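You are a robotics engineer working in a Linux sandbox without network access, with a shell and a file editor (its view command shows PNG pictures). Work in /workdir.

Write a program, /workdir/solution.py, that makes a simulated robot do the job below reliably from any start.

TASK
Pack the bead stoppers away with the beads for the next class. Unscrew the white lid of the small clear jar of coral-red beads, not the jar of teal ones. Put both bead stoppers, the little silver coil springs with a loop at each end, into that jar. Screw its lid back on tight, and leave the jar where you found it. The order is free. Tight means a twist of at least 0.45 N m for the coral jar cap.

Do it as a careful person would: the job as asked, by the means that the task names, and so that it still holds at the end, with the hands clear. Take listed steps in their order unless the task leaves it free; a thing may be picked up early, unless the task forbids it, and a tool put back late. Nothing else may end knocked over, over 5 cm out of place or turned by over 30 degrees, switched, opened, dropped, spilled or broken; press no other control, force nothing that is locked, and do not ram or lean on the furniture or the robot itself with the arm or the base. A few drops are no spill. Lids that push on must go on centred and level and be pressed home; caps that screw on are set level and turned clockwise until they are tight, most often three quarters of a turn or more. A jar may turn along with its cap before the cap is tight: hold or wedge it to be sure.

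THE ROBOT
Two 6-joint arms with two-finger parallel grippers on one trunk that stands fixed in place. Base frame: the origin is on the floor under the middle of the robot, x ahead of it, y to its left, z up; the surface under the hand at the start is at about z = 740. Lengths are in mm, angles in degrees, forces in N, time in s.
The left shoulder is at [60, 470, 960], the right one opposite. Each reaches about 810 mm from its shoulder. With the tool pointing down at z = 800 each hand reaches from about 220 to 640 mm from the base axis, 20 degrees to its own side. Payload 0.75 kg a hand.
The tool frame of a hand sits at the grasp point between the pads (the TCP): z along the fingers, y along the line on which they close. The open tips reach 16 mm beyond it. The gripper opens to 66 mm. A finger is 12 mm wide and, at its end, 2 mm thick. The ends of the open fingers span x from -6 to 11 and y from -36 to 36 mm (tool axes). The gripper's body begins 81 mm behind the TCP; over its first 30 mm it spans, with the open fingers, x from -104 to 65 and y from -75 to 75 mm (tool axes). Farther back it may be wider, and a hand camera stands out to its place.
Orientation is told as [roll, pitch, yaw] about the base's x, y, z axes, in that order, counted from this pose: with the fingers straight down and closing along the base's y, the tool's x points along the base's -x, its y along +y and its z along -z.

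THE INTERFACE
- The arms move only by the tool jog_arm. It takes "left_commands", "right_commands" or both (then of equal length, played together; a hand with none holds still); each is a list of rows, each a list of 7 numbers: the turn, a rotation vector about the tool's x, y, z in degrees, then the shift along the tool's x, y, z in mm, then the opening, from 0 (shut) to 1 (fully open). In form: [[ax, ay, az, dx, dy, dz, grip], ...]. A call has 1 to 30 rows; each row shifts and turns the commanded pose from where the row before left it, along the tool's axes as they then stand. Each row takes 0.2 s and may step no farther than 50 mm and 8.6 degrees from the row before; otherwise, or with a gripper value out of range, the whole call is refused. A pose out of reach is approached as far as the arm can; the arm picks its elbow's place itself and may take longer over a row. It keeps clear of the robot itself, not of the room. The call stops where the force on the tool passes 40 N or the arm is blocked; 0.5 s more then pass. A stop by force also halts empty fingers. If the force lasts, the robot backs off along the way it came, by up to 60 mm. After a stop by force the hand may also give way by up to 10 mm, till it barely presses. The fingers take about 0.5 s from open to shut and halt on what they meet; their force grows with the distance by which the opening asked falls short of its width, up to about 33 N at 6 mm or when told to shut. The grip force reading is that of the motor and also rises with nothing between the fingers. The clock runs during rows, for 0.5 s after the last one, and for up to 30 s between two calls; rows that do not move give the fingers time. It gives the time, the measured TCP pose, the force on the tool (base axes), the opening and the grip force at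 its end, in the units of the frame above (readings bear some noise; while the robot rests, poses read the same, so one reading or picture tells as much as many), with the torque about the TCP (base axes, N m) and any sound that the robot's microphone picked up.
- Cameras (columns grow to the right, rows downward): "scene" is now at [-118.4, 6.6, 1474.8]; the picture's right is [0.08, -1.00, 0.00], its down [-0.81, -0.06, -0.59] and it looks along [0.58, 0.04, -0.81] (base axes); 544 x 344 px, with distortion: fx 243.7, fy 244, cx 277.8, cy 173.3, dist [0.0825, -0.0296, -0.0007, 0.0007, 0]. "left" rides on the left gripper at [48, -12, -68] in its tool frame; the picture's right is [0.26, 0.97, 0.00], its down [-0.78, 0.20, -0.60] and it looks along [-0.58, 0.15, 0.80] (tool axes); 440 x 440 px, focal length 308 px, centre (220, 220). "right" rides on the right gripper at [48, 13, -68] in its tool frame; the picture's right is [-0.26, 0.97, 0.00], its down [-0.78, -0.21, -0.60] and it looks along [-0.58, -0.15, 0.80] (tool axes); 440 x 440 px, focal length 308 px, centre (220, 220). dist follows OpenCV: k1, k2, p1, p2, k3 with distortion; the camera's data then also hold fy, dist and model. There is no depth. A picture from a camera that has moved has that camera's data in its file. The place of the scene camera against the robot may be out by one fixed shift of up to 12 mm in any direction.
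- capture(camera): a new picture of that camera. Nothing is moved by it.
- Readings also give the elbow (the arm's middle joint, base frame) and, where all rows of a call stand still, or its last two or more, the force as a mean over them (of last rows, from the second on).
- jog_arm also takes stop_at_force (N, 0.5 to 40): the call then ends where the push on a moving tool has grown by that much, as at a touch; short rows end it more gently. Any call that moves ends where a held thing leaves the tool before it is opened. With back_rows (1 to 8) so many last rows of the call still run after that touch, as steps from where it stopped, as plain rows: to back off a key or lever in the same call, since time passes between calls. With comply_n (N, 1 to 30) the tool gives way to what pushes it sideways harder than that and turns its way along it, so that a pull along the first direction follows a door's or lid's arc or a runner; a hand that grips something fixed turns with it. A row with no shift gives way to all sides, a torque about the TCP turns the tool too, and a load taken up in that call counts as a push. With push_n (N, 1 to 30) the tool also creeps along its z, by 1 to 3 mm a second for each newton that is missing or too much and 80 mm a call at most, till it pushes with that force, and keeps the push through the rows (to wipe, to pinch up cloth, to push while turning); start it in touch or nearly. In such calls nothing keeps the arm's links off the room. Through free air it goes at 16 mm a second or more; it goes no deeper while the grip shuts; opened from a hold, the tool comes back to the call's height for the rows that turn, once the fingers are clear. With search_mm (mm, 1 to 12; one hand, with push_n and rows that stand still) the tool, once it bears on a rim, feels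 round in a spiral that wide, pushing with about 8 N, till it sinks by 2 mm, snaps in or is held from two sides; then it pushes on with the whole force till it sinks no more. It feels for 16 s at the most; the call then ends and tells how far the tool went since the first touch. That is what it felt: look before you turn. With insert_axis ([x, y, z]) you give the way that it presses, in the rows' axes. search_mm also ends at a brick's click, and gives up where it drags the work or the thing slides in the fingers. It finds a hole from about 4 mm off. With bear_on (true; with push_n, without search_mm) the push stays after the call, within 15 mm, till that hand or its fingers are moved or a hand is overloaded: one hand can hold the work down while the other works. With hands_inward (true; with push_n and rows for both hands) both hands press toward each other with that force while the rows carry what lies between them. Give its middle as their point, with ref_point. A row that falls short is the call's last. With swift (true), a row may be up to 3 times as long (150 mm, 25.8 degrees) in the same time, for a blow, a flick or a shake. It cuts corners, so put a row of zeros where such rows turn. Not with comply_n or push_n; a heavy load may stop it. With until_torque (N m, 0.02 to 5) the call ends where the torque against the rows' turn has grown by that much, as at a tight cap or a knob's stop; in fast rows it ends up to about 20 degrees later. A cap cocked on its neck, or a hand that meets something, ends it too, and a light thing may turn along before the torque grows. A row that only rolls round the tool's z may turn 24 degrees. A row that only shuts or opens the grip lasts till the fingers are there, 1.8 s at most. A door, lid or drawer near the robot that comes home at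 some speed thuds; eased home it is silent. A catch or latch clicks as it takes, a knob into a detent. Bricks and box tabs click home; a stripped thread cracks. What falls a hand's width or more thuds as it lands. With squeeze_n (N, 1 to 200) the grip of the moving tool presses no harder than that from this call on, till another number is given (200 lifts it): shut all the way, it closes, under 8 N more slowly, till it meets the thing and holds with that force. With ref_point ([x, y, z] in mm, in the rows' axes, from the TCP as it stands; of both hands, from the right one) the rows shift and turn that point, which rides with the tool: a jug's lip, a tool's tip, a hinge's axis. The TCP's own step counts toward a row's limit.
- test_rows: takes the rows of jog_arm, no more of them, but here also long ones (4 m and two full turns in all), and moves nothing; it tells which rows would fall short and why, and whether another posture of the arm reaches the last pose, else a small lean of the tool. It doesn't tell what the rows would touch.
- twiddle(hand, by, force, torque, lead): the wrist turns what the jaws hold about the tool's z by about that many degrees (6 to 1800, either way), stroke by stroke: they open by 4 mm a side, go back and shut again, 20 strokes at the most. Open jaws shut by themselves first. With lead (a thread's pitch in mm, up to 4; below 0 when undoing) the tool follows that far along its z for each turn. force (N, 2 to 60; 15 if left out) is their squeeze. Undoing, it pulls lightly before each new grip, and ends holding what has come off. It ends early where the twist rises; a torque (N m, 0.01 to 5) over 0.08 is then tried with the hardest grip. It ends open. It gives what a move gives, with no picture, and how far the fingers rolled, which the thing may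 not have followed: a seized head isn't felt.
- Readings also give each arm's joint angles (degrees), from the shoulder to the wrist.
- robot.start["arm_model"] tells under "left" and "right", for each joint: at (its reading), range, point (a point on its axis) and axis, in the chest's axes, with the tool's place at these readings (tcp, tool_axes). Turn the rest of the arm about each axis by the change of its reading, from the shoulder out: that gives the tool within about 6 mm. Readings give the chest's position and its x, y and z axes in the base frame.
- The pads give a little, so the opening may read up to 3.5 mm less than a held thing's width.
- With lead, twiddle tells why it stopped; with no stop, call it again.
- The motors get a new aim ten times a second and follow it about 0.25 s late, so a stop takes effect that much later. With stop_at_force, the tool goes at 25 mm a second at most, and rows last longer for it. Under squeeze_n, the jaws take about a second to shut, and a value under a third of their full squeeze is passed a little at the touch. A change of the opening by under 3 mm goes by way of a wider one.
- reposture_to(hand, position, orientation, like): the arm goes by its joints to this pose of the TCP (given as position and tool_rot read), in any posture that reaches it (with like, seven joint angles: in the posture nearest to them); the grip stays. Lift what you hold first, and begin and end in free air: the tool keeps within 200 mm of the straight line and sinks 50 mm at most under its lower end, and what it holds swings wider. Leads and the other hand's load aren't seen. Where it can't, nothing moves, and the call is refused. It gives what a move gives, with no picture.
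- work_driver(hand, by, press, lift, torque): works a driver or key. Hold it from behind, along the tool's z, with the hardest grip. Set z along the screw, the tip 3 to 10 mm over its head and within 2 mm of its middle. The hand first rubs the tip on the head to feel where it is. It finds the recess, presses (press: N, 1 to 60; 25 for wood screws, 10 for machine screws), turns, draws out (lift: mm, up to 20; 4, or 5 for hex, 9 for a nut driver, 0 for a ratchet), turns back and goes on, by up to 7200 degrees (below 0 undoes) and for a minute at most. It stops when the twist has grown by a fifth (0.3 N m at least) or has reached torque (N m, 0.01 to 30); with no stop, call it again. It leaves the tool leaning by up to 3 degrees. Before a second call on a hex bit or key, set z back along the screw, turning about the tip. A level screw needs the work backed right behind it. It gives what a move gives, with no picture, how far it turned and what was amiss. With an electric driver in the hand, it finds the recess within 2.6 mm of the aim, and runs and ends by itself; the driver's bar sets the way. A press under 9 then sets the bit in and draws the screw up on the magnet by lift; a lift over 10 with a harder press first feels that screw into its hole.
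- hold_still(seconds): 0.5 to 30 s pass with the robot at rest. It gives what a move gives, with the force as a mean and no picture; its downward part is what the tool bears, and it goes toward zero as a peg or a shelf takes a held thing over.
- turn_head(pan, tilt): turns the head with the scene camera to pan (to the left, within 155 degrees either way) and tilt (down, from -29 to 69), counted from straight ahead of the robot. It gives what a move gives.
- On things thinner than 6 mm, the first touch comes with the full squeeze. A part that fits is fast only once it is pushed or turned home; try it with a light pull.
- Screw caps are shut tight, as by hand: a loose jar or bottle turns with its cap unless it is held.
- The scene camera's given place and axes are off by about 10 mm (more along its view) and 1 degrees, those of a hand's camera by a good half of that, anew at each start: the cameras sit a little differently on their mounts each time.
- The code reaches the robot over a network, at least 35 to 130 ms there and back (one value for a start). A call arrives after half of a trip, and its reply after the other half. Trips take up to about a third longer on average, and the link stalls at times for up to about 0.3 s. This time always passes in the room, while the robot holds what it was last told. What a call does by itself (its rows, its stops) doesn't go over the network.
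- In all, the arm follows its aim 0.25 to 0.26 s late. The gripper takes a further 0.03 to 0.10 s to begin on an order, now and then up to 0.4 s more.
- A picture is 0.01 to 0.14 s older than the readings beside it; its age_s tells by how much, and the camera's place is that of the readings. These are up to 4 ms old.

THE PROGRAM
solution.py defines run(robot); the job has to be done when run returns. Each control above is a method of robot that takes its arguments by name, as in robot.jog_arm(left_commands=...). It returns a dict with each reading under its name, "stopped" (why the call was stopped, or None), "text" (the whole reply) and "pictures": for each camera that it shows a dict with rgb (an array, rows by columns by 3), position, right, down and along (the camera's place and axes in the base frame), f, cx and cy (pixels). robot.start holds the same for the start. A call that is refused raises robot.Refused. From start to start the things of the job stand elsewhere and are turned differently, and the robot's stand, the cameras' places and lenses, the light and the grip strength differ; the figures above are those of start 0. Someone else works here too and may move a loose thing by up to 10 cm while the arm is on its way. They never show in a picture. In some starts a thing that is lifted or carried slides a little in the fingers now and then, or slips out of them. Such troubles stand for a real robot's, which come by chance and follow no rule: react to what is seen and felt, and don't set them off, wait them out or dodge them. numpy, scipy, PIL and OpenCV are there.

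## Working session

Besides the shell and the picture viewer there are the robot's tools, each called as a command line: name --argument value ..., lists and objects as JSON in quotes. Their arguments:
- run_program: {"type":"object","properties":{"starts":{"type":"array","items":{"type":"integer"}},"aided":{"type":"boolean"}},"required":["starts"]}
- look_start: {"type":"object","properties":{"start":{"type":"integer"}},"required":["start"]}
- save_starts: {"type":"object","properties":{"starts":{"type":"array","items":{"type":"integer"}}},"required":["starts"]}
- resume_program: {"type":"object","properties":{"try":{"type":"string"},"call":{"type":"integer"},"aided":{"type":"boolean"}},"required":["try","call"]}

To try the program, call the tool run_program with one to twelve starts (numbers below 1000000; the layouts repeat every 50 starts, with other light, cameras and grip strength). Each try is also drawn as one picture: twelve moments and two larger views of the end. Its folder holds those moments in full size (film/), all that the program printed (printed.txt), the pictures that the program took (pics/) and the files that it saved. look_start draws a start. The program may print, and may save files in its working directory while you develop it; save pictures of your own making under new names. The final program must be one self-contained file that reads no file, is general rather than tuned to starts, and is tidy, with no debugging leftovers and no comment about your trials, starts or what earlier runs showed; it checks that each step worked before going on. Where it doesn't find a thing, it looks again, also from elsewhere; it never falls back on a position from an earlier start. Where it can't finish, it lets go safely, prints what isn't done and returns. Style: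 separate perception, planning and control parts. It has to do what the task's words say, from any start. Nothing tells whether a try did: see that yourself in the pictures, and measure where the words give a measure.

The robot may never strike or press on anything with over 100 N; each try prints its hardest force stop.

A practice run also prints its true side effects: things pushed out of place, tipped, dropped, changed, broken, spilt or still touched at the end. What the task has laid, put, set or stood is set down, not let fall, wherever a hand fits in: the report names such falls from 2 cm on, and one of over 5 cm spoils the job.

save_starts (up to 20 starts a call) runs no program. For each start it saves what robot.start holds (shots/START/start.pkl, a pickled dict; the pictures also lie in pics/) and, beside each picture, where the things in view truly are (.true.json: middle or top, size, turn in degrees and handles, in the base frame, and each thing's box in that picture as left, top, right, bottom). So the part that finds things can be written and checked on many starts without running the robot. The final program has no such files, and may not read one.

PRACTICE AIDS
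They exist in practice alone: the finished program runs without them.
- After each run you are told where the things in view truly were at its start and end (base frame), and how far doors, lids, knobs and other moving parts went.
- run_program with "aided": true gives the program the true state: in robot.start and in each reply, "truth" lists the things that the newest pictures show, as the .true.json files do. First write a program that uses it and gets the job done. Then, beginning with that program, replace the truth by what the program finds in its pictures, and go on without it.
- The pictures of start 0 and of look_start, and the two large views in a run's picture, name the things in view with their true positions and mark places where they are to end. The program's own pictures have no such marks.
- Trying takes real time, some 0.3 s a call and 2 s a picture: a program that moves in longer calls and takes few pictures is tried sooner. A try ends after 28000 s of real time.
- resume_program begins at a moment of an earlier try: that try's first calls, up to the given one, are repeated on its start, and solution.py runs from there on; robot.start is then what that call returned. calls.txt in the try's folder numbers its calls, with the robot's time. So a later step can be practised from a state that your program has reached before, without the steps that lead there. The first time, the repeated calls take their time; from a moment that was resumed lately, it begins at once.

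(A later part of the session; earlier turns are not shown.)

```bash
cd /workdir && ls runs | grep 059; for s in 202 205 204; do echo == $s; grep -n -E "reposture|turn_head" runs/059_start$s/calls.txt | head -20; wc -l runs/059_start$s/calls.txt; cat runs/059_start$s/printed.txt; done; cat dev/t_204.py; cat dev/sheet.py; cat dev/t_trk3.py
```

```text
059_start198
059_start200
059_start201
059_start202
059_start203
059_start204
059_start205
059_start206
059_start207
059_start208
059_start209
059_start210
== 202
1:1 0.8 s reposture_to
2:2 2.0 s reposture_to
85:85 156.7 s reposture_to
122:122 224.3 s reposture_to
125:125 229.0 s reposture_to
159:159 288.9 s reposture_to
228 runs/059_start202/calls.txt
Both stoppers are in the jar and its lid is tight.
== 205
1:1 0.8 s reposture_to
2:2 1.9 s reposture_to
75:75 141.7 s reposture_to
107:107 199.8 s reposture_to
110:110 205.8 s reposture_to
139:139 256.3 s reposture_to
218 runs/059_start205/calls.txt
Both stoppers are in the jar and its lid is tight.
== 204
1:1 0.8 s reposture_to
2:2 1.9 s reposture_to
78:78 143.4 s reposture_to
113:113 204.9 s reposture_to
116:116 210.8 s reposture_to
223:223 394.2 s reposture_to
274 runs/059_start204/calls.txt
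Not done: 1 of 2 stoppers were not seen to go into the jar.
from lib import *
run='/workdir/runs/059_start204/pics/'
def P(n):
    j=json.load(open(f'{run}{n}.json')); j['rgb']=cv2.imread(f'{run}{n}.png')[...,::-1].copy(); return j
S=pickle.load(open('/workdir/shots/0/start.pkl','rb'))
stated={s:Pose(S[s+'_position'],attitude(*S[s+'_tool_rot'])).inverse()@stated_camera(S['pictures'][s]) for s in ('left','right')}
mount={s:calibrate_mount(P('000_'+s),stated[s],66.0) for s in stated}
def view(n):
    s=n[4:]; j=P(n); tool=stated_camera(j)@stated[s].inverse(); return View(j,tool@mount[s],tool,66.0)
true_c=np.array([399,-124,744.7])
if __name__=='__main__':
    ims=[]
    for n in '150_left 153_left 159_left 163_left 168_left 186_left 262_right 267_right 275_right 278_right 297_right 300_right'.split():
        v=view(n); far=v.tool.p[2]>850
        f=find_stoppers(v,true_c,100 if far else 35,0.04,alone=far)
        t=not far and track_stopper(v,Stopper(true_c,53,1),35)
        print(n,'tool',v.tool.p,'rot',attitude_angles(v.tool.R),[(s.centre.round(),int(s.heading),round(float(s.score),3)) for s in f[:3]], t and (t.centre.round(),t.heading,round(t.score,2)))
        u=v.project(true_c).astype(int); u=np.clip(u,[75,75],[365,365])
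        im=cv2.resize(v.rgb.astype(np.uint8)[u[1]-75:u[1]+75,u[0]-75:u[0]+75],None,fx=2.6,fy=2.6,interpolation=cv2.INTER_CUBIC); cv2.putText(im,n,(3,16),0,0.6,(0,0,255),2); ims.append(im)
    show(ims,4)
import sys, glob, os, cv2, numpy as np
d, lo, hi, cols, size = sys.argv[1], int(sys.argv[2]), int(sys.argv[3]), int(sys.argv[4]), int(sys.argv[5])
ims=[]
for f in sorted(glob.glob(d+'/pics/*.png')):
    n=int(os.path.basename(f).split('_')[0])
    if lo<=n<=hi:
        im=cv2.resize(cv2.imread(f),(size,size),interpolation=cv2.INTER_AREA)
        cv2.putText(im,os.path.basename(f)[:-4],(3,14),0,0.5,(255,0,0),2); ims.append(im)
while len(ims)%cols: ims.append(np.zeros_like(ims[0]))
cv2.imwrite(sys.argv[6] if len(sys.argv)>6 else '/workdir/pics/m.png', np.vstack([np.hstack(ims[i:i+cols]) for i in range(0,len(ims),cols)]))
from t_trk2 import *
if __name__=='__main__':
    ims=[]
    for c in C:
        if c['name']=='030_start82' and c['v'] in (4,5,9,13):
            v=mk(c['l']); ims.append(pic(v,[stopper_points(Stopper(c['c'],c['h'],1))],sc=1))
    show(ims,4)
    with Pool(2) as Pl: R=Pl.map(one,range(len(C)),10)
    pickle.dump(R,open('trk_new.pkl','wb'))
    print('none',[ (C[r[0]]['name'],C[r[0]]['v']) for r in R if r[2] is None])
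    R=[r for r in R if r[2] is not None]
    print(np.percentile([abs(r[2]) for r in R],[50,90,95,99,100]), np.percentile([r[3]-C[r[0]]['s'] for r in R],[0,1,50,99,100])*100)
    for r in R:
        c=C[r[0]]
        if abs(r[2])>10 or r[3]<c['s']-0.02: print(c['name'],c['v'],c['k'],'old',round(wrapped(c['h']-c['yaw'],180)),c['s'],c['c'],'new',round(r[2]),round(float(r[3]),2),r[4])
```

```bash
cd /workdir && cat src/10_head.py; cat dev/lib.py; ls dev
```

```text
"""Put the two bead stoppers into the jar of coral beads and screw its lid back on.

The left hand holds the jar from the side while the right hand turns the lid from above. The right hand keeps the lid
while the left one fetches the stoppers. A stopper that the left hand can't get at is passed over by the right one, with
the jar closed meanwhile. The parts: geometry, perception, planning, control, the job. Lengths are in mm, angles in
degrees, torques in N m.
"""
import contextlib
import functools
import itertools

import cv2
import numpy as np
from scipy.ndimage import map_coordinates
from scipy.optimize import least_squares
from scipy.spatial import cKDTree
from scipy.spatial.transform import Rotation

# The things of the job
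TABLE_Z = 740.0
LID_RADIUS, LID_HEIGHT, LID_BEVEL = 28.5, 11.4, 0.6
JAR_RADIUS, JAR_HEIGHT, MOUTH_RADIUS = 28.0, 72.0, 22.5
RIM_OVER_LID = 2.5                      # heights on the jar count from the middle of the closed lid
BEADS_RADIUS, BEADS_UNDER_LID = 24.5, 53.0
BLOCK_SIZE = 60.0                       # the cube on which the jar stands
LID_Z = TABLE_Z + BLOCK_SIZE + JAR_HEIGHT - RIM_OVER_LID
COIL_LENGTH, COIL_RADIUS = 13.5, 4.7
LOOP_ALONG, LOOP_ACROSS, LOOP_RADII = 12.15, 3.3, (5.45, 7.6)

# The gripper, in its tool frame
FULL_OPENING = 66.0
TIP_Z = 16.0
TIP_NEAR_X, TIP_FAR_X, TIP_THICKNESS = 7.5, -2.25, 2.25
NEAR_SLOPE, FAR_SLOPE, OUTER_SLOPE, INNER_SLOPE = 0.214, 0.342, 0.407, 0.091
PAD_X = (TIP_NEAR_X + TIP_FAR_X) / 2

UP = np.array([0.0, 0.0, 1.0])
FINGERS_DOWN = np.diag([-1.0, 1.0, -1.0])


class Failure(Exception):
    """A step of the job could not be done."""


# ---------------------------------------------------------------------------------------------------------------------
# Geometry
# ---------------------------------------------------------------------------------------------------------------------

def unit(v):
    return v / np.linalg.norm(v, axis=-1, keepdims=True)


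def turn(rotation_vector):
    return Rotation.from_rotvec(rotation_vector, degrees=True).as_matrix()


def turn_vector(matrix):
    return Rotation.from_matrix(matrix).as_rotvec(degrees=True)


def attitude(roll, pitch, yaw):
    return Rotation.from_euler("xyz", [roll, pitch, yaw], degrees=True).as_matrix() @ FINGERS_DOWN


def attitude_angles(matrix):
    return Rotation.from_matrix(matrix @ FINGERS_DOWN).as_euler("xyz", degrees=True)


def angle_between(a, b):
    return np.degrees(np.arctan2(np.linalg.norm(np.cross(a, b)), np.dot(a, b)))


def turn_onto(a, b):
    """The smallest rotation that takes direction a to direction b."""
    normal = np.cross(a, b)
    return turn(normal / (np.linalg.norm(normal) + 1e-12) * angle_between(a, b))


def bearing(v):
    return np.degrees(np.arctan2(v[1], v[0]))


def wrapped(angle, period=360.0):
    return (angle + period / 2) % period - period / 2


class Pose:
    """A place p and axes R (as columns)."""

    def __init__(self, p, R):
        self.p, self.R = np.array(p, float), np.array(R, float)

    def __matmul__(self, other):
        return Pose(self.outward(other.p), self.R @ other.R)

    def inverse(self):
        return Pose(-self.R.T @ self.p, self.R.T)

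    def outward(self, points):
        return np.asarray(points, float) @ self.R.T + self.p

    def inward(self, points):
        return (np.asarray(points, float) - self.p) @ self.R

    def shifted(self, shift):
        return Pose(self.p + shift, self.R)

    def advanced(self, distance):
        return self.shifted(self.R[:, 2] * distance)

    def rolled(self, angle):
        return Pose(self.p, self.R @ turn(UP * angle))

    @classmethod
    def placing(cls, local_point, target, R):
        """The pose with axes R that has its local_point at target."""
        return cls(target - R @ np.asarray(local_point, float), R)


class Kinematics:
    """Forward and inverse kinematics of one arm, from the robot's own description."""

    TURN_WEIGHT = 3.0                   # mm that count as much as one degree
    FOREARM_WEIGHT = np.array([0, 0, 0, 0.2, 0, 0])     # keeps the forearm from whirling when the wrist is straight

    def __init__(self, start, side):
        model = start["arm_model"][side]
        chest = Pose(start["chest position"], np.array(start["chest axes"]).T)
        self.moving = [i for i, (low, high) in enumerate(model["range"]) if high > low]
        self.zero = np.array(model["at"])[self.moving]
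        self.limits = np.array(model["range"])[self.moving]
        self.points = chest.outward(np.array(model["point"])[self.moving])
        self.axes = unit(np.array(model["axis"])[self.moving] @ chest.R.T)
        self.tool = chest @ Pose(model["tcp"], turn(turn_vector(np.array(model["tool_axes"]).T)))
        self.shoulder, elbow, wrist = self.points[[1, 2, 4]]
        self.arm_length = np.linalg.norm(elbow - self.shoulder) + np.linalg.norm(wrist - elbow)
        self.hand_length = np.linalg.norm(self.tool.p - wrist)

    def forward(self, joints):
        return self._pose_and_jacobian(joints)[0]

    def _pose_and_jacobian(self, joints):
        link, points, axes = Pose(np.zeros(3), np.eye(3)), [], []
        for point, axis, R in zip(self.points, self.axes, turn(self.axes * (joints - self.zero)[:, None])):
            points.append(link.outward(point))
            axes.append(link.R @ axis)
            link = link @ Pose(point - R @ point, R)
        pose, axes = link @ self.tool, np.array(axes)
        return pose, np.vstack([np.radians(np.cross(axes, pose.p - np.array(points))).T, self.TURN_WEIGHT * axes.T])

    def inverse(self, target, seed):
        """The joint angles for target that are nearest to seed."""
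        joints = np.array(seed, float)
        unrolled = joints - np.clip(joints, -20, 20)
        for _ in range(80):
            pose, jacobian = self._pose_and_jacobian(joints)
            error = np.r_[target.p - pose.p, self.TURN_WEIGHT * turn_vector(target.R @ pose.R.T)]
            step = np.linalg.solve(jacobian.T @ jacobian + np.diag(self.FOREARM_WEIGHT ** 2 + 0.05),
                                   jacobian.T @ error - self.FOREARM_WEIGHT ** 2 * (joints - unrolled))
            joints += step * min(1.0, 12 / (np.abs(step).max() + 1e-9))
            if np.abs(step).max() < 0.003:
                break
        return joints

    def posture(self, target):
        """The joint angles for target with the elbow up and the forearm unrolled."""
        waist = self.zero[0] + self.axes[0][2] * wrapped(
            bearing(target.p - self.shoulder) - bearing(self.points[4] - self.shoulder))
        seeds = ([waist, 35, 90, 0, wrist, roll] for wrist, roll in itertools.product((60, -50), (0, 110, -110)))
        found = [self.inverse(target, seed) for seed in seeds]
        found = [np.r_[q[:3], wrapped(q[3:])] for q in found]
        costs = [abs(q[3]) + 20 * np.linalg.norm(self.forward(q).p - target.p) + 500 * (q[2] < 12) for q in found]
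        return found[int(np.argmin(costs))]

    def sweep(self, start, goal, height_power=1):
        """Joint angles from start to goal, such that the tool's distance from the waist changes evenly, and its height
        with that power of the share of the way."""
        def spot(pose):
            return np.array([np.linalg.norm((pose.p - self.shoulder)[:2]), pose.p[2]])

        here, there = self.forward(start), self.forward(goal)
        count = int(max(np.abs(goal - start).max() / 6, np.linalg.norm((there.p - here.p) * [1, 1, height_power]) / 28,
                        np.linalg.norm(turn_vector(there.R @ here.R.T)) / 6)) + 1
        path = []
        for share in np.arange(1, count) / count:
            joints = start + share * (goal - start)
            pose = self.forward(joints)
            out, up = spot(here) + share ** np.array([1, height_power]) * (spot(there) - spot(here)) - spot(pose)
            path.append(self.inverse(pose.shifted(unit((pose.p - self.shoulder) * [1, 1, 0]) * out + UP * up), joints))
        return path + [goal]
import sys,pickle,json,time,glob
exec(''.join(open('/workdir/src/'+f).read() for f in ('10_head.py','20_perception.py','25_stoppers.py','30_planning.py')))
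np.set_printoptions(suppress=True,linewidth=200,precision=1)
def load(run):
    V=[]
    for l in pickle.load(open(glob.glob(f'/workdir/runs/{run}/views.pkl')[0],'rb')):
        v=View(dict(rgb=l['rgb'],f=l['f'],cx=220,cy=220),Pose(*l['cam']),Pose(*l['tool']),l['opening']); v.l=l; V.append(v)
    return V
def true(v,name): return [t for t in (v.l['truth'] or []) if t['name']==name]
def circle(c,r,n=60):
    a=np.linspace(0,2*np.pi,n,endpoint=False); return c+r*np.c_[np.cos(a),np.sin(a),0*a]
def pic(v,pts=(),sc=2,crop=None):
    im=cv2.resize(v.rgb.astype(np.uint8),None,fx=sc,fy=sc,interpolation=cv2.INTER_CUBIC)
    for P,col in zip(pts,[(0,160,0),(0,0,255),(255,0,255),(0,200,200)]*3):
        for u in np.atleast_2d(v.project(P)): cv2.circle(im,tuple(np.round((u+.5)*sc-.5).astype(int)),1,col,-1)
    return im if crop is None else im[int(crop[1]*sc):int(crop[3]*sc),int(crop[0]*sc):int(crop[2]*sc)]
def show(ims,cols):
    ims=list(ims)
    while len(ims)%cols: ims.append(0*ims[0])
    cv2.imwrite('/workdir/pics/m.png',np.vstack([np.hstack(ims[i:i+cols]) for i in range(0,len(ims),cols)])[...,::-1])
calls.py
cams.pkl
change.pkl
crops.py
dbg.py
ev.sh
exp1.py
exp2.py
exp3.py
exp4.py
fingerfit.py
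fingerfit2.py
fric.pkl
lib.py
lidset.pkl
lidset2.pkl
mk_lidset.py
mk_lidset2.py
model30.py
mont.py
pnp.py
probe_break.py
probe_close.py
probe_curve.py
probe_lib.py
probe_none.py
probe_state.py
probe_up.py
sheet.py
st_rows.npy
t1.py
t2.py
t3.py
t4.py
t5.py
t6.py
t_197.py
t_204.py
t_a.py
t_ac.py
t_b.py
t_bead.py
t_c.py
t_c90.py
t_cap.py
t_cap2.py
t_cap3.py
t_carry.py
t_change.py
t_change2.py
t_change_data.py
t_cover.py
t_cover2.py
t_d.py
t_depth.py
t_depth2.py
t_drop.py
t_e.py
t_edge.py
t_edge2.py
t_f.py
t_find.py
t_fric.py
t_fric2.py
t_fric3.py
t_fric4.py
t_hard.py
t_id.py
t_land.py
t_lidall.py
t_liddrop.py
t_lids.py
t_lidset.py
t_low.py
t_near.py
t_over.py
t_peek.py
t_pinch.py
t_plan.py
t_press.py
t_reachmap.py
t_relay.py
t_retry.py
t_scene.py
t_settle.sh
t_side.py
t_sing.py
t_st.py
t_st2.py
t_st3.py
t_st4.py
t_sweep.py
t_trk.py
t_trk2.py
t_trk3.py
t_wind.py
t_x.py
trace.py
trk.pkl
trk3.out
trk_new.pkl
vw.py
```

```bash
cd /workdir && sed -n 78,165p runs/059_start202/calls.txt | cut -c1-100 | awk '{printf "%s | ", $0} END {print ""}'; ls runs/059_start202/pics | tr '\n' ' '; echo; python3 dev/sheet.py runs/059_start202 100 215 8 200 pics/m.png
```

```text
78 145.9 s jog_arm | 79 147.7 s jog_arm | 80 149.2 s jog_arm | 81 151.2 s jog_arm | 82 152.2 s jog_arm | 83 154.3 s jog_arm | 84 155.9 s jog_arm | 85 156.7 s reposture_to | 86 161.6 s jog_arm | 87 163.2 s jog_arm | 88 164.5 s jog_arm | 89 165.9 s jog_arm | 90 167.3 s jog_arm | 91 168.7 s jog_arm | 92 168.8 s capture | 93 171.3 s jog_arm | 94 173.1 s jog_arm | 95 175.0 s jog_arm | 96 177.1 s jog_arm | 97 178.3 s jog_arm | 98 180.6 s jog_arm | 99 182.0 s jog_arm | 100 184.4 s jog_arm | 101 185.8 s jog_arm | 102 187.2 s jog_arm | 103 187.3 s capture | 104 190.5 s jog_arm | 105 190.8 s capture | 106 195.6 s jog_arm | 107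 198.0 s jog_arm | 108 199.4 s jog_arm | 109 199.4 s capture | 110 203.4 s jog_arm | 111 205.2 s jog_arm | 112 205.3 s capture | 113 209.4 s jog_arm | 114 210.8 s jog_arm | 115 210.9 s capture | 116 215.6 s jog_arm | 117 217.1 s jog_arm | 118 218.9 s jog_arm | 119 219.9 s jog_arm | 120 221.9 s jog_arm | 121 223.5 s jog_arm | 122 224.3 s reposture_to | 123 225.9 s jog_arm | 124 228.1 s jog_arm | 125 229.0 s reposture_to | 126 231.8 s jog_arm | 127 233.2 s jog_arm | 128 234.6 s jog_arm | 129 236.0 s jog_arm | 130 237.4 s jog_arm | 131 237.5 s capture | 132 238.9 s jog_arm | 133 240.3 s jog_arm | 134 240.4 s capture | 135 242.7 s jog_arm | 136 242.8 s capture | 137 246.4 s jog_arm | 138 246.4 s capture | 139 250.8 s jog_arm | 140 250.9 s capture | 141 254.6 s jog_arm | 142 254.6 s capture | 143 258.4 s jog_arm | 144 258.5 s capture | 145 262.9 s jog_arm | 146 265.3 s jog_arm | 147 265.3 s capture | 148 268.8 s jog_arm | 149 271.4 s jog_arm | 150 271.4 s capture | 151 275.6 s jog_arm | 152 275.7 s capture | 153 280.1 s jog_arm | 154 281.7 s jog_arm | 155 283.7 s jog_arm | 156 284.7 s jog_arm | 157 286.7 s jog_arm | 158 288.1 s jog_arm | 159 288.9 s reposture_to | 160 293.5 s jog_arm | 161 295.0 s jog_arm | 162 296.5 s jog_arm | 163 297.9 s jog_arm | 164 298.0 s capture | 165 300.2 s jog_arm | 
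000_left.json 000_left.png 000_right.json 000_right.png 000_scene.json 000_scene.png 003_left.json 003_left.png 004_scene.json 004_scene.png 008_left.json 008_left.png 012_left.json 012_left.png 014_left.json 014_left.png 019_left.json 019_left.png 021_left.json 021_left.png 024_left.json 024_left.png 029_left.json 029_left.png 031_left.json 031_left.png 035_left.json 035_left.png 037_left.json 037_left.png 042_left.json 042_left.png 043_left.json 043_left.png 046_right.json 046_right.png 051_right.json 051_right.png 056_right.json 056_right.png 071_left.json 071_left.png 083_left.json 083_left.png 085_left.json 085_left.png 089_left.json 089_left.png 093_left.json 093_left.png 095_left.json 095_left.png 115_left.json 115_left.png 128_left.json 128_left.png 131_left.json 131_left.png 135_left.json 135_left.png 139_left.json 139_left.png 142_left.json 142_left.png 160_left.json 160_left.png 164_left.json 164_left.png 166_left.json 166_left.png 168_left.json 168_left.png 170_left.json 170_left.png 173_left.json 173_left.png 175_left.json 175_left.png 178_left.json 178_left.png 182_left.json 182_left.png 184_left.json 184_left.png 197_left.json 197_left.png 209_left.json 209_left.png 214_left.json 214_left.png 220_left.json 220_left.png 226_left.json 226_left.png 228_right.json 228_right.png 230_left.json 230_left.png 234_left.json 234_left.png 237_left.json 237_left.png 238_right.json 238_right.png 245_left.json 245_left.png 264_right.json 264_right.png 
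```

```bash
cd /workdir && cat src/30_planning.py src/40_control.py
```

```text
# ---------------------------------------------------------------------------------------------------------------------
# Planning
# ---------------------------------------------------------------------------------------------------------------------

JAR_IN_HAND = np.array([PAD_X, 0.0, 10.0])      # where the held point of each thing lies in the tool frame
LID_IN_HAND = Lid([0.0, 0.0, 9.3], -UP)
COIL_IN_HAND = np.array([PAD_X, 0.0, TIP_Z - COIL_RADIUS])
IN_SIGHT = ((8, 0, 60), (19, 0, 60), (-8, 0, 72))       # places ahead of the fingers and within the picture
HOLD_UNDER_LID, HOLD_PITCH = 40.0, 9.0
PICK_OPENING, WIDE_OPENING = 25.0, 48.0         # for a stopper in line with the fingers, and for one that isn't
HOVER = 14.0
DRAW_LENGTH = 90.0
CARRY_Z = TABLE_Z + 65.0                        # at this height a stopper passes over the flat things on the table
TRAVEL_Z = LID_Z + 45.0                         # at this height a hand passes over the jar
LONGEST_SHIFT = 26.0                            # the jar stands safely this far toward a corner of its block
ROLL_RANGE = 163.0


def reaches(kinematics, pose, stretch=0.945, least_wrist=-180.0):
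    """Whether the arm can move finely there: clear of its stops, within that share of its length and with its wrist
    bent down by at least that much."""
    if np.linalg.norm(pose.advanced(-kinematics.hand_length).p - kinematics.shoulder) > stretch * kinematics.arm_length:
        return False
    joints = kinematics.posture(pose)
    within = np.all((joints > kinematics.limits[:, 0] + 4) & (joints < kinematics.limits[:, 1] - 4))
    return within and joints[4] > least_wrist and np.linalg.norm(kinematics.forward(joints).p - pose.p) < 1


def hand_points(opening):
    """Points all over the fingers, the gripper's body and its camera, in the tool frame."""
    def box(*spans):
        return list(itertools.product(*(np.linspace(low, high, int((high - low) / 15) + 2) for low, high in spans)))

    fingers = [finger_section(opening, side, back) for side in (-1, 1) for back in range(0, 100, 5)]
    return np.vstack([*fingers, box((-104, 65), (-75, 75), (-180, -81)), box((25, 75), (-40, 40), (-81, -55))])


def clearance(pose, hand, jar):
    """How far those points of the hand stay from the jar and its block on their way straight down to pose, and the
    ones behind the fingers from the table."""
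    points = pose.outward(hand) - jar
    distance, height = np.linalg.norm(points[:, :2], axis=1), points[:, 2]
    from_jar = np.hypot(np.clip(distance - JAR_RADIUS, 0, None), np.clip(height - LID_HEIGHT, 0, None))
    from_block = np.abs(points[:, :2]).max(1) - BLOCK_SIZE / 2
    from_table = height[hand[:, 2] < -50] + jar[2] - TABLE_Z
    return min(np.where(height < 10 - JAR_HEIGHT, from_block, from_jar).min(), from_table.min())


def facing(kinematics, point, pitch):
    """Tool axes with the fingers pointing from the shoulder toward point, that many degrees below level."""
    return attitude(0, pitch - 90, bearing(point - kinematics.shoulder))


def at_travel_height(pose):
    return pose.shifted(UP * max(TRAVEL_Z - pose.p[2], 0.0))


def plan_view(kinematics, mount, point, distance):
    """A pose from which the camera sees point, clear of the fingers and as steeply as it can: from that distance, or
    from farther off if the hand would be too low."""
    sight = mount.R @ SIGHT
    for pitch in range(110, 35, -5):
        pose = Pose.placing(mount.p + distance * sight, point, facing(kinematics, point, pitch))
        ray = pose.R @ sight
        pose = pose.shifted(ray * max(TRAVEL_Z - 10 - pose.p[2], 0.0) / ray[2])
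        if reaches(kinematics, pose):
            return pose
    return None


def plan_survey(xs, ys, z, first):
    """A grid of points to look at, each the nearest to the one before."""
    points, route = [np.array([x, y, z]) for x in xs for y in ys], [first]
    while points:
        route.append(points.pop(int(np.argmin(np.linalg.norm(np.array(points) - route[-1], axis=1)))))
    return route[1:]


def plan_jar_grip(kinematics, lid_centre):
    """The hand around the jar's wall, from the side."""
    return Pose.placing(JAR_IN_HAND, lid_centre - UP * HOLD_UNDER_LID, facing(kinematics, lid_centre, HOLD_PITCH))


def plan_jar_shift(kinematics, lid_centre, lean):
    """The least shift of the jar that lets this arm hold it, as a vector."""
    for distance in np.arange(0, LONGEST_SHIFT + 1, 2.0):
        shift = distance * unit(np.sign(kinematics.shoulder - lid_centre) * [1, 1, 0])
        grip = plan_jar_grip(kinematics, lid_centre + shift)
        if reaches(kinematics, Pose(grip.p, lean.T @ grip.R), stretch=0.97):
            break
    return shift


def plan_lid_grip(hand, lid, in_hand=LID_IN_HAND):
    """The pose, rolled as the hand is now, that brings in_hand (in the tool frame) onto lid."""
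    return Pose.placing(in_hand.centre, lid.centre, turn_onto(hand.R @ in_hand.axis, lid.axis) @ hand.R)


def can_take_lid(kinematics, centre, jar):
    """Whether the upright hand gets down to a lid that lies beside the jar."""
    pose = Pose.placing(LID_IN_HAND.centre, centre, facing(kinematics, centre, 90))
    return clearance(pose, hand_points(FULL_OPENING), jar) > 10 and reaches(kinematics, pose, stretch=0.97)


def pick_pose(stopper, axes):
    """The hand with these axes and with its fingers on both sides of the coil."""
    return Pose.placing(COIL_IN_HAND, stopper.centre, axes)


def stand_off(pose, distance):
    """That far short of pose: a little above it, then back along the fingers, so that it stays in view."""
    return pose.shifted(UP * HOVER).advanced(HOVER - distance)


def plan_pick(kinematics, stopper, jar, opening=PICK_OPENING):
    """Tool axes for the pick that are as upright as the reach and the jar allow; None if there are none. The hand may
    lean far along the coil but little across it, as both fingertips must get down to the table."""
    usual, hand = facing(kinematics, stopper.centre, 90)[:, 0], hand_points(opening)
    choices = []
    for along, across, roll in itertools.product(range(-40, 41, 5), range(-10, 11, 5), (0, 180)):
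        axes = attitude(across, 0, stopper.heading) @ turn([0, along, 0]) @ turn(UP * roll)
        choices.append((abs(along) + 2.5 * abs(across) - 12 * usual @ axes[:, 0], axes))
    choices.sort(key=lambda choice: choice[0])
    for stretch, least_clearance, least_wrist in ((0.945, 20, 22), (0.97, 5, 18)):
        for _, axes in choices:
            pose = pick_pose(stopper, axes)
            if clearance(pose, hand, jar) > least_clearance and reaches(kinematics, pose, stretch, least_wrist):
                return axes
    return None


def plan_draw(kinematics, centre, jar):
    """Tool axes with which to take hold of a stopper whichever way it lies, and a shift along the table that brings it
    nearer to the shoulder or clear of the jar; None if there are none."""
    hand, outward = hand_points(WIDE_OPENING), bearing(centre - kinematics.shoulder)
    for aside in (0, 30, -30, 60, -60, 90):
        axes = plan_pick(kinematics, Stopper(centre, outward + aside, 1.0), jar, WIDE_OPENING)
        for veer in (0, 30, -30, 60, -60) if axes is not None else ():
            shift = turn(UP * (outward + veer)) @ [-DRAW_LENGTH, 0.0, 0.0]
            way = [Pose.placing(COIL_IN_HAND, centre + share * shift, axes) for share in (0.25, 0.5, 0.75, 1.0)]
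            clear_of_table_edge = centre[0] + shift[0] > min(centre[0], jar[0] - 90)
            if clear_of_table_edge and all(clearance(pose, hand, jar) > 8 for pose in way):
                return axes, shift
    return None


def plan_low_way(kinematics, joints, target, jar):
    """Joint angles that lead to target and gain their height as late as the jar allows; None if it is in the way."""
    goal, hand = kinematics.posture(target), hand_points(PICK_OPENING)
    for height_power in (3, 2, 1):
        path = kinematics.sweep(joints, goal, height_power)
        if all(clearance(kinematics.forward(step), hand, jar) > 35 for step in path):
            return path
    return None


def stopper_points(stopper):
    """Points on the outside of the stopper's coil (the first 24) and loops."""
    c, s, zero = ring(1.0, 12).T
    parts = [np.c_[zero + end * COIL_LENGTH / 2, COIL_RADIUS * c, COIL_RADIUS * s] for end in (-1, 1)]
    parts += [np.c_[end * LOOP_ALONG + LOOP_RADII[0] * c, LOOP_ACROSS + LOOP_RADII[1] * s, zero] for end in (-1, 1)]
    return Pose(stopper.centre, turn(UP * stopper.heading)).outward(np.vstack(parts))


def plan_release_pitch(kinematics, mouth):
    """A slant at which the arm reaches over the jar's mouth and a stopper goes in end first."""
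    for pitch in range(46, 19, -3):
        if reaches(kinematics, Pose.placing(COIL_IN_HAND, mouth, facing(kinematics, mouth, pitch))):
            break
    return pitch


def plan_release(mouth, axes, load, opening):
    """The pose with the load (points in the tool frame) centred in the jar, as deep as the opened fingers can go."""
    spread = load @ axes.T
    over_rim = Pose(mouth - (spread.min(0) + spread.max(0)) / 2, axes)
    fingers = np.vstack([finger_section(opening, side, back) for side in (-1, 1) for back in range(62)])
    fingers = over_rim.outward(fingers) - mouth
    over_wall = np.linalg.norm(fingers[:, :2], axis=1) > MOUTH_RADIUS - 2.0
    return over_rim.shifted(UP * (3.0 - fingers[over_wall, 2].min()))


# ---------------------------------------------------------------------------------------------------------------------
# Control
# ---------------------------------------------------------------------------------------------------------------------

class Rig:
    """The robot with its latest readings."""

    def __init__(self, robot):
        self.robot, self.reading = robot, dict(robot.start)

    def call(self, control, **arguments):
        reply = getattr(self.robot, control)(**arguments)
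        self.reading.update({key: value for key, value in reply.items() if key != "pictures"})
        return reply

    def picture(self, camera):
        return self.call("capture", camera=camera)["pictures"][camera]

    def scene_view(self):
        picture = self.picture("scene")
        return View(picture, stated_camera(picture))


class Arm:
    """One arm with its gripper and camera.

    Friction holds each joint still until its aim is far enough ahead of it. The arm adds that lead to every move and
    takes it back afterwards, so that the joints don't creep; it learns their sag as it goes. The hand's true attitude
    differs from the one that is read; lean is the turn between the two, as last measured by the camera.
    """

    ROW_SHIFT, ROW_TURN, ROWS = 45.0, 8.0, 30
    END_MARGINS = np.outer([1.0, 0.4, 1.0, 1.0, 1.0, 6.0], [1, -1])
    GREATEST_SAG = np.array([1.5, 5.0, 4.0, 2.0, 3.0, 2.0])

    def __init__(self, rig, side):
        self.rig, self.side = rig, side
        self.kinematics = Kinematics(rig.robot.start, side)
        self.lean, self.grip = np.eye(3), 1.0
        self.aim, self.sag = self.read_pose, np.zeros(6)
        self.sag_when_sure = self.sag           # kept while the commanded pose is only a guess; else None
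        self.stated_mount = self.read_pose.inverse() @ stated_camera(rig.robot.start["pictures"][side])
        self.mount, self.rest_joints = None, self.joints

    def read(self, name):
        return self.rig.reading[f"{self.side}_{name}"]

    @property
    def read_pose(self):
        return Pose(self.read("position"), attitude(*self.read("tool_rot")))

    @property
    def pose(self):
        pose = self.read_pose
        return Pose(pose.p, self.lean @ pose.R)

    @property
    def joints(self):
        return self.kinematics.inverse(self.read_pose, np.array(self.read("joint angles"))[self.kinematics.moving])

    @property
    def opening(self):
        return self.read("opening")

    @property
    def holding(self):
        return self.grip == 0 and self.opening > 4.5

    @property
    def twist(self):
        """The torque against a clockwise turn, as seen from above."""
        return self.read("ft_torque")[2]

    def as_read(self, pose):
        return Pose(pose.p, self.lean.T @ pose.R)

    def look(self):
        return View(self.rig.picture(self.side), self.pose @ self.mount, self.pose, self.opening)

    def look_at(self, point, distance):
        """A view of point from about that distance; None if the arm can't get there."""
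        pose = plan_view(self.kinematics, self.mount, point, distance)
        if pose is None:
            return None
        self.swing(pose)
        return self.look()

    def level_by(self, lid):
        """Correct the hand's attitude by a lid that is known to be level; gives the lid in the corrected frame."""
        in_hand = lid.seen_from(self.pose)
        self.lean = turn_onto(lid.axis, UP) @ self.lean
        return in_hand.carried_by(self.pose)

    def _dead_band(self):
        reach = np.linalg.norm((self.pose.p - self.kinematics.shoulder)[:2])
        return np.array([0.12, 0.5 + 0.001 * reach, 0.38, 0.12, 0.18, 0.08])

    def _rows(self, aims):
        """Rows through these aims, none of them longer than a row may be."""
        rows = []
        for aim in aims:
            start, spin = self.aim, turn_vector(aim.R @ self.aim.R.T)
            count = int(max(np.linalg.norm(aim.p - start.p) / self.ROW_SHIFT, np.linalg.norm(spin) / self.ROW_TURN)) + 1
            for share in np.arange(1, count + 1) / count:
                following = Pose(start.p + share * (aim.p - start.p), turn(share * spin) @ start.R)
                step = self.aim.inverse() @ following
                rows.append([*turn_vector(step.R), *step.p, self.grip])
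                self.aim = following
        return rows

    def play(self, rows, **options):
        """Run rows; gives the reason if they ended early."""
        for first in range(0, len(rows), self.ROWS):
            batch = np.array(rows[first:first + self.ROWS], float).tolist()
            reply = self.rig.call("jog_arm", **{f"{self.side}_commands": batch}, **options)
            stopped = reply["stopped"] or next((key for key in reply if "out of reach" in key), None)
            if stopped:
                self._guess_aim(self.read_pose)
                return stopped
        return None

    def _guess_aim(self, pose):
        self.aim = pose
        if self.sag_when_sure is None:
            self.sag_when_sure = self.sag

    def renew_aim(self):
        """After a touch or a stop the commanded pose is only roughly known. In free air, set it anew."""
        if self.sag_when_sure is not None:
            with contextlib.suppress(self.rig.robot.Refused):
                self.reposture(self.joints)

    def _aim_at(self, joints):
        return self.kinematics.forward(np.clip(joints, *(self.kinematics.limits + self.END_MARGINS).T))

    def _follow(self, path, pressing=False, **options):
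        """Go through a list of joint angles, allowing for friction. Unless the move is to end pressing on something,
        relax afterwards and learn from where the joints come to rest."""
        band, aims, previous, way = self._dead_band(), [], self.joints, np.zeros(6)
        for joints in path:
            way = np.clip(way + (joints - previous) / 0.08, -1, 1)
            aims.append(self._aim_at(joints + self.sag + band * way))
            previous = joints
        aims += [aims[-1]] * 2
        if pressing:
            return self.play(self._rows(aims), **options)
        stopped = self.play(self._rows(aims + [self._aim_at(previous + self.sag)]), **options)
        if not stopped:
            short = np.where(np.abs(way) > 0.99, previous - self.joints, 0.0)
            self.sag = np.clip(self.sag + 0.8 * short, -self.GREATEST_SAG, self.GREATEST_SAG)
        return stopped

    def move(self, target, step=25.0, **options):
        """Move along a straight line, by step mm a row."""
        start, target = self.read_pose, self.as_read(target)
        spin = turn_vector(target.R @ start.R.T)
        count = int(max(np.linalg.norm(target.p - start.p) / step, np.linalg.norm(spin) / 6.5)) + 1
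        path = [self.joints]
        for share in np.arange(1, count + 1) / count:
            waypoint = Pose(start.p + share * (target.p - start.p), turn(share * spin) @ start.R)
            path.append(self.kinematics.inverse(waypoint, path[-1]))
        return self._follow(path[1:], **options)

    def reposture(self, joints):
        """Have the robot go to these joint angles by itself. Unlike rows, this always gets past a straight wrist, and
        it leaves the commanded pose exactly known."""
        sag = self.sag if self.sag_when_sure is None else self.sag_when_sure
        pose, like = self._aim_at(joints + sag), np.array(self.read("joint angles"))
        like[self.kinematics.moving] = joints
        reply = self.rig.call("reposture_to", hand=self.side, position=pose.p.tolist(),
                              orientation=attitude_angles(pose.R).tolist(), like=like.tolist())
        self.aim, self.sag, self.sag_when_sure = pose, sag, None
        if reply["stopped"]:
            self._guess_aim(self.read_pose)

    def swing_joints(self, goal):
        """Move all joints together to goal. In a nearly straight arm friction alone can read as a push, so after a stop
        the arm goes on for as long as each try brings it nearer."""
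        nearest = np.inf
        for _ in range(8):
            self.renew_aim()
            stopped = self._follow(self.kinematics.sweep(self.joints, goal))
            if not stopped:
                return
            if "out of reach" in stopped and abs(self.joints[4]) < 8:
                self.reposture(goal)
                return
            before, nearest = nearest, np.linalg.norm(goal - self.joints)
            if nearest > before - 2.5:
                break
        raise Failure(f"the {self.side} arm is blocked")

    def swing(self, target):
        """Move by the joints into the arm's plain posture for target."""
        self.swing_joints(self.kinematics.posture(self.as_read(target)))

    def stand_aside(self, place):
        """Swing about the shoulder to this arm's own side of that place, out of the other hand's way."""
        shoulder, waist_axis = self.kinematics.shoulder, self.kinematics.axes[0]
        outward, offset = np.sign(shoulder[1]), (place - shoulder)[:2]
        swing = bearing(offset) + outward * np.degrees(250 / np.linalg.norm(offset)) - bearing(self.pose.p - shoulder)
        if outward * swing > 1:
            self.swing_joints(self.joints + [swing * waist_axis[2], 0, 0, 0, 0, 0])

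    def rise(self, z=TRAVEL_Z):
        """Go straight up to that height, slowly at first."""
        if self.pose.p[2] < TABLE_Z + 50:
            self.move(self.pose.shifted(UP * 25), step=8)
        if self.pose.p[2] < z - 15:
            self.move(self.pose.shifted(UP * (z - self.pose.p[2])))

    def carry_low(self, target, jar):
        """Head for target close above the table, so that what slips doesn't fall far; rise if the jar is in the way."""
        self.renew_aim()
        path = plan_low_way(self.kinematics, self.joints, self.as_read(target), jar)
        if path is None or self._follow(path):
            self.rise()

    def settle(self, target, within=1.2, step=25.0, tries=6):
        """Move straight to target and correct what is left; tells whether it came near."""
        stops = 0
        for _ in range(tries):
            miss = self.pose.inverse() @ target
            if stops > 1 or np.linalg.norm(miss.p) < within and np.linalg.norm(turn_vector(miss.R)) < 0.7 * within:
                break
            stops += bool(self.move(target, step))
        return np.linalg.norm(self.pose.p - target.p) < 2.5 * within

    def roll(self, angle, lead=0.0, pace=7.5, **options):
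        """Turn the wrist about the tool's z, going along it by lead mm for each whole turn."""
        count = int(abs(angle) / pace) + 1
        step = Pose(UP * lead * angle / 360 / count, turn(UP * angle / count))
        for _ in range(count):
            self.aim = self.aim @ step
        return self.play([[0, 0, angle / count, *step.p, self.grip]] * count, **options)

    def touch_down(self, rows=5):
        """Creep straight down until the hand bears lightly on something."""
        start = self.pose
        if not self.play([[0, 0, 0, 0, 0, 0, self.grip]] * rows, push_n=2.0, insert_axis=(-UP @ start.R).tolist()):
            self._guess_aim(self.aim.shifted(UP * (self.pose.p[2] - start.p[2] - 1.5)))

    def feel_round(self, width, push):
        """Press along the tool's z and feel round in a spiral until what is held sinks in."""
        self.play([[0, 0, 0, 0, 0, 0, self.grip]] * 3, push_n=push, search_mm=width)
        self._guess_aim(self.read_pose)

    def set_grip(self, opening, **options):
        self.grip = float(np.clip(opening / FULL_OPENING, 0, 1))
        rows = [[0, 0, 0, 0, 0, 0, self.grip]] * 2
        if self.play(rows, **options):
            self.play(rows, **options)

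    def shut_softly(self):
        """Close with little force, so that fingertips on the table don't jerk the hand; then squeeze."""
        for squeeze in (10.0, 200.0):
            self.set_grip(0, squeeze_n=squeeze)

    def calibrate_camera(self):
        """Find where the camera truly sits on the hand, trying other backgrounds if need be."""
        picture = self.rig.robot.start["pictures"][self.side]
        for roll in (25, -50, 75, -100, None):
            self.mount = calibrate_mount(picture, self.stated_mount, FULL_OPENING)
            if self.mount is not None:
                return
            if roll is not None:
                self.set_grip(FULL_OPENING)
                self.roll(roll)
                picture = self.rig.picture(self.side)
        raise Failure(f"the {self.side} camera doesn't show its fingers")
```

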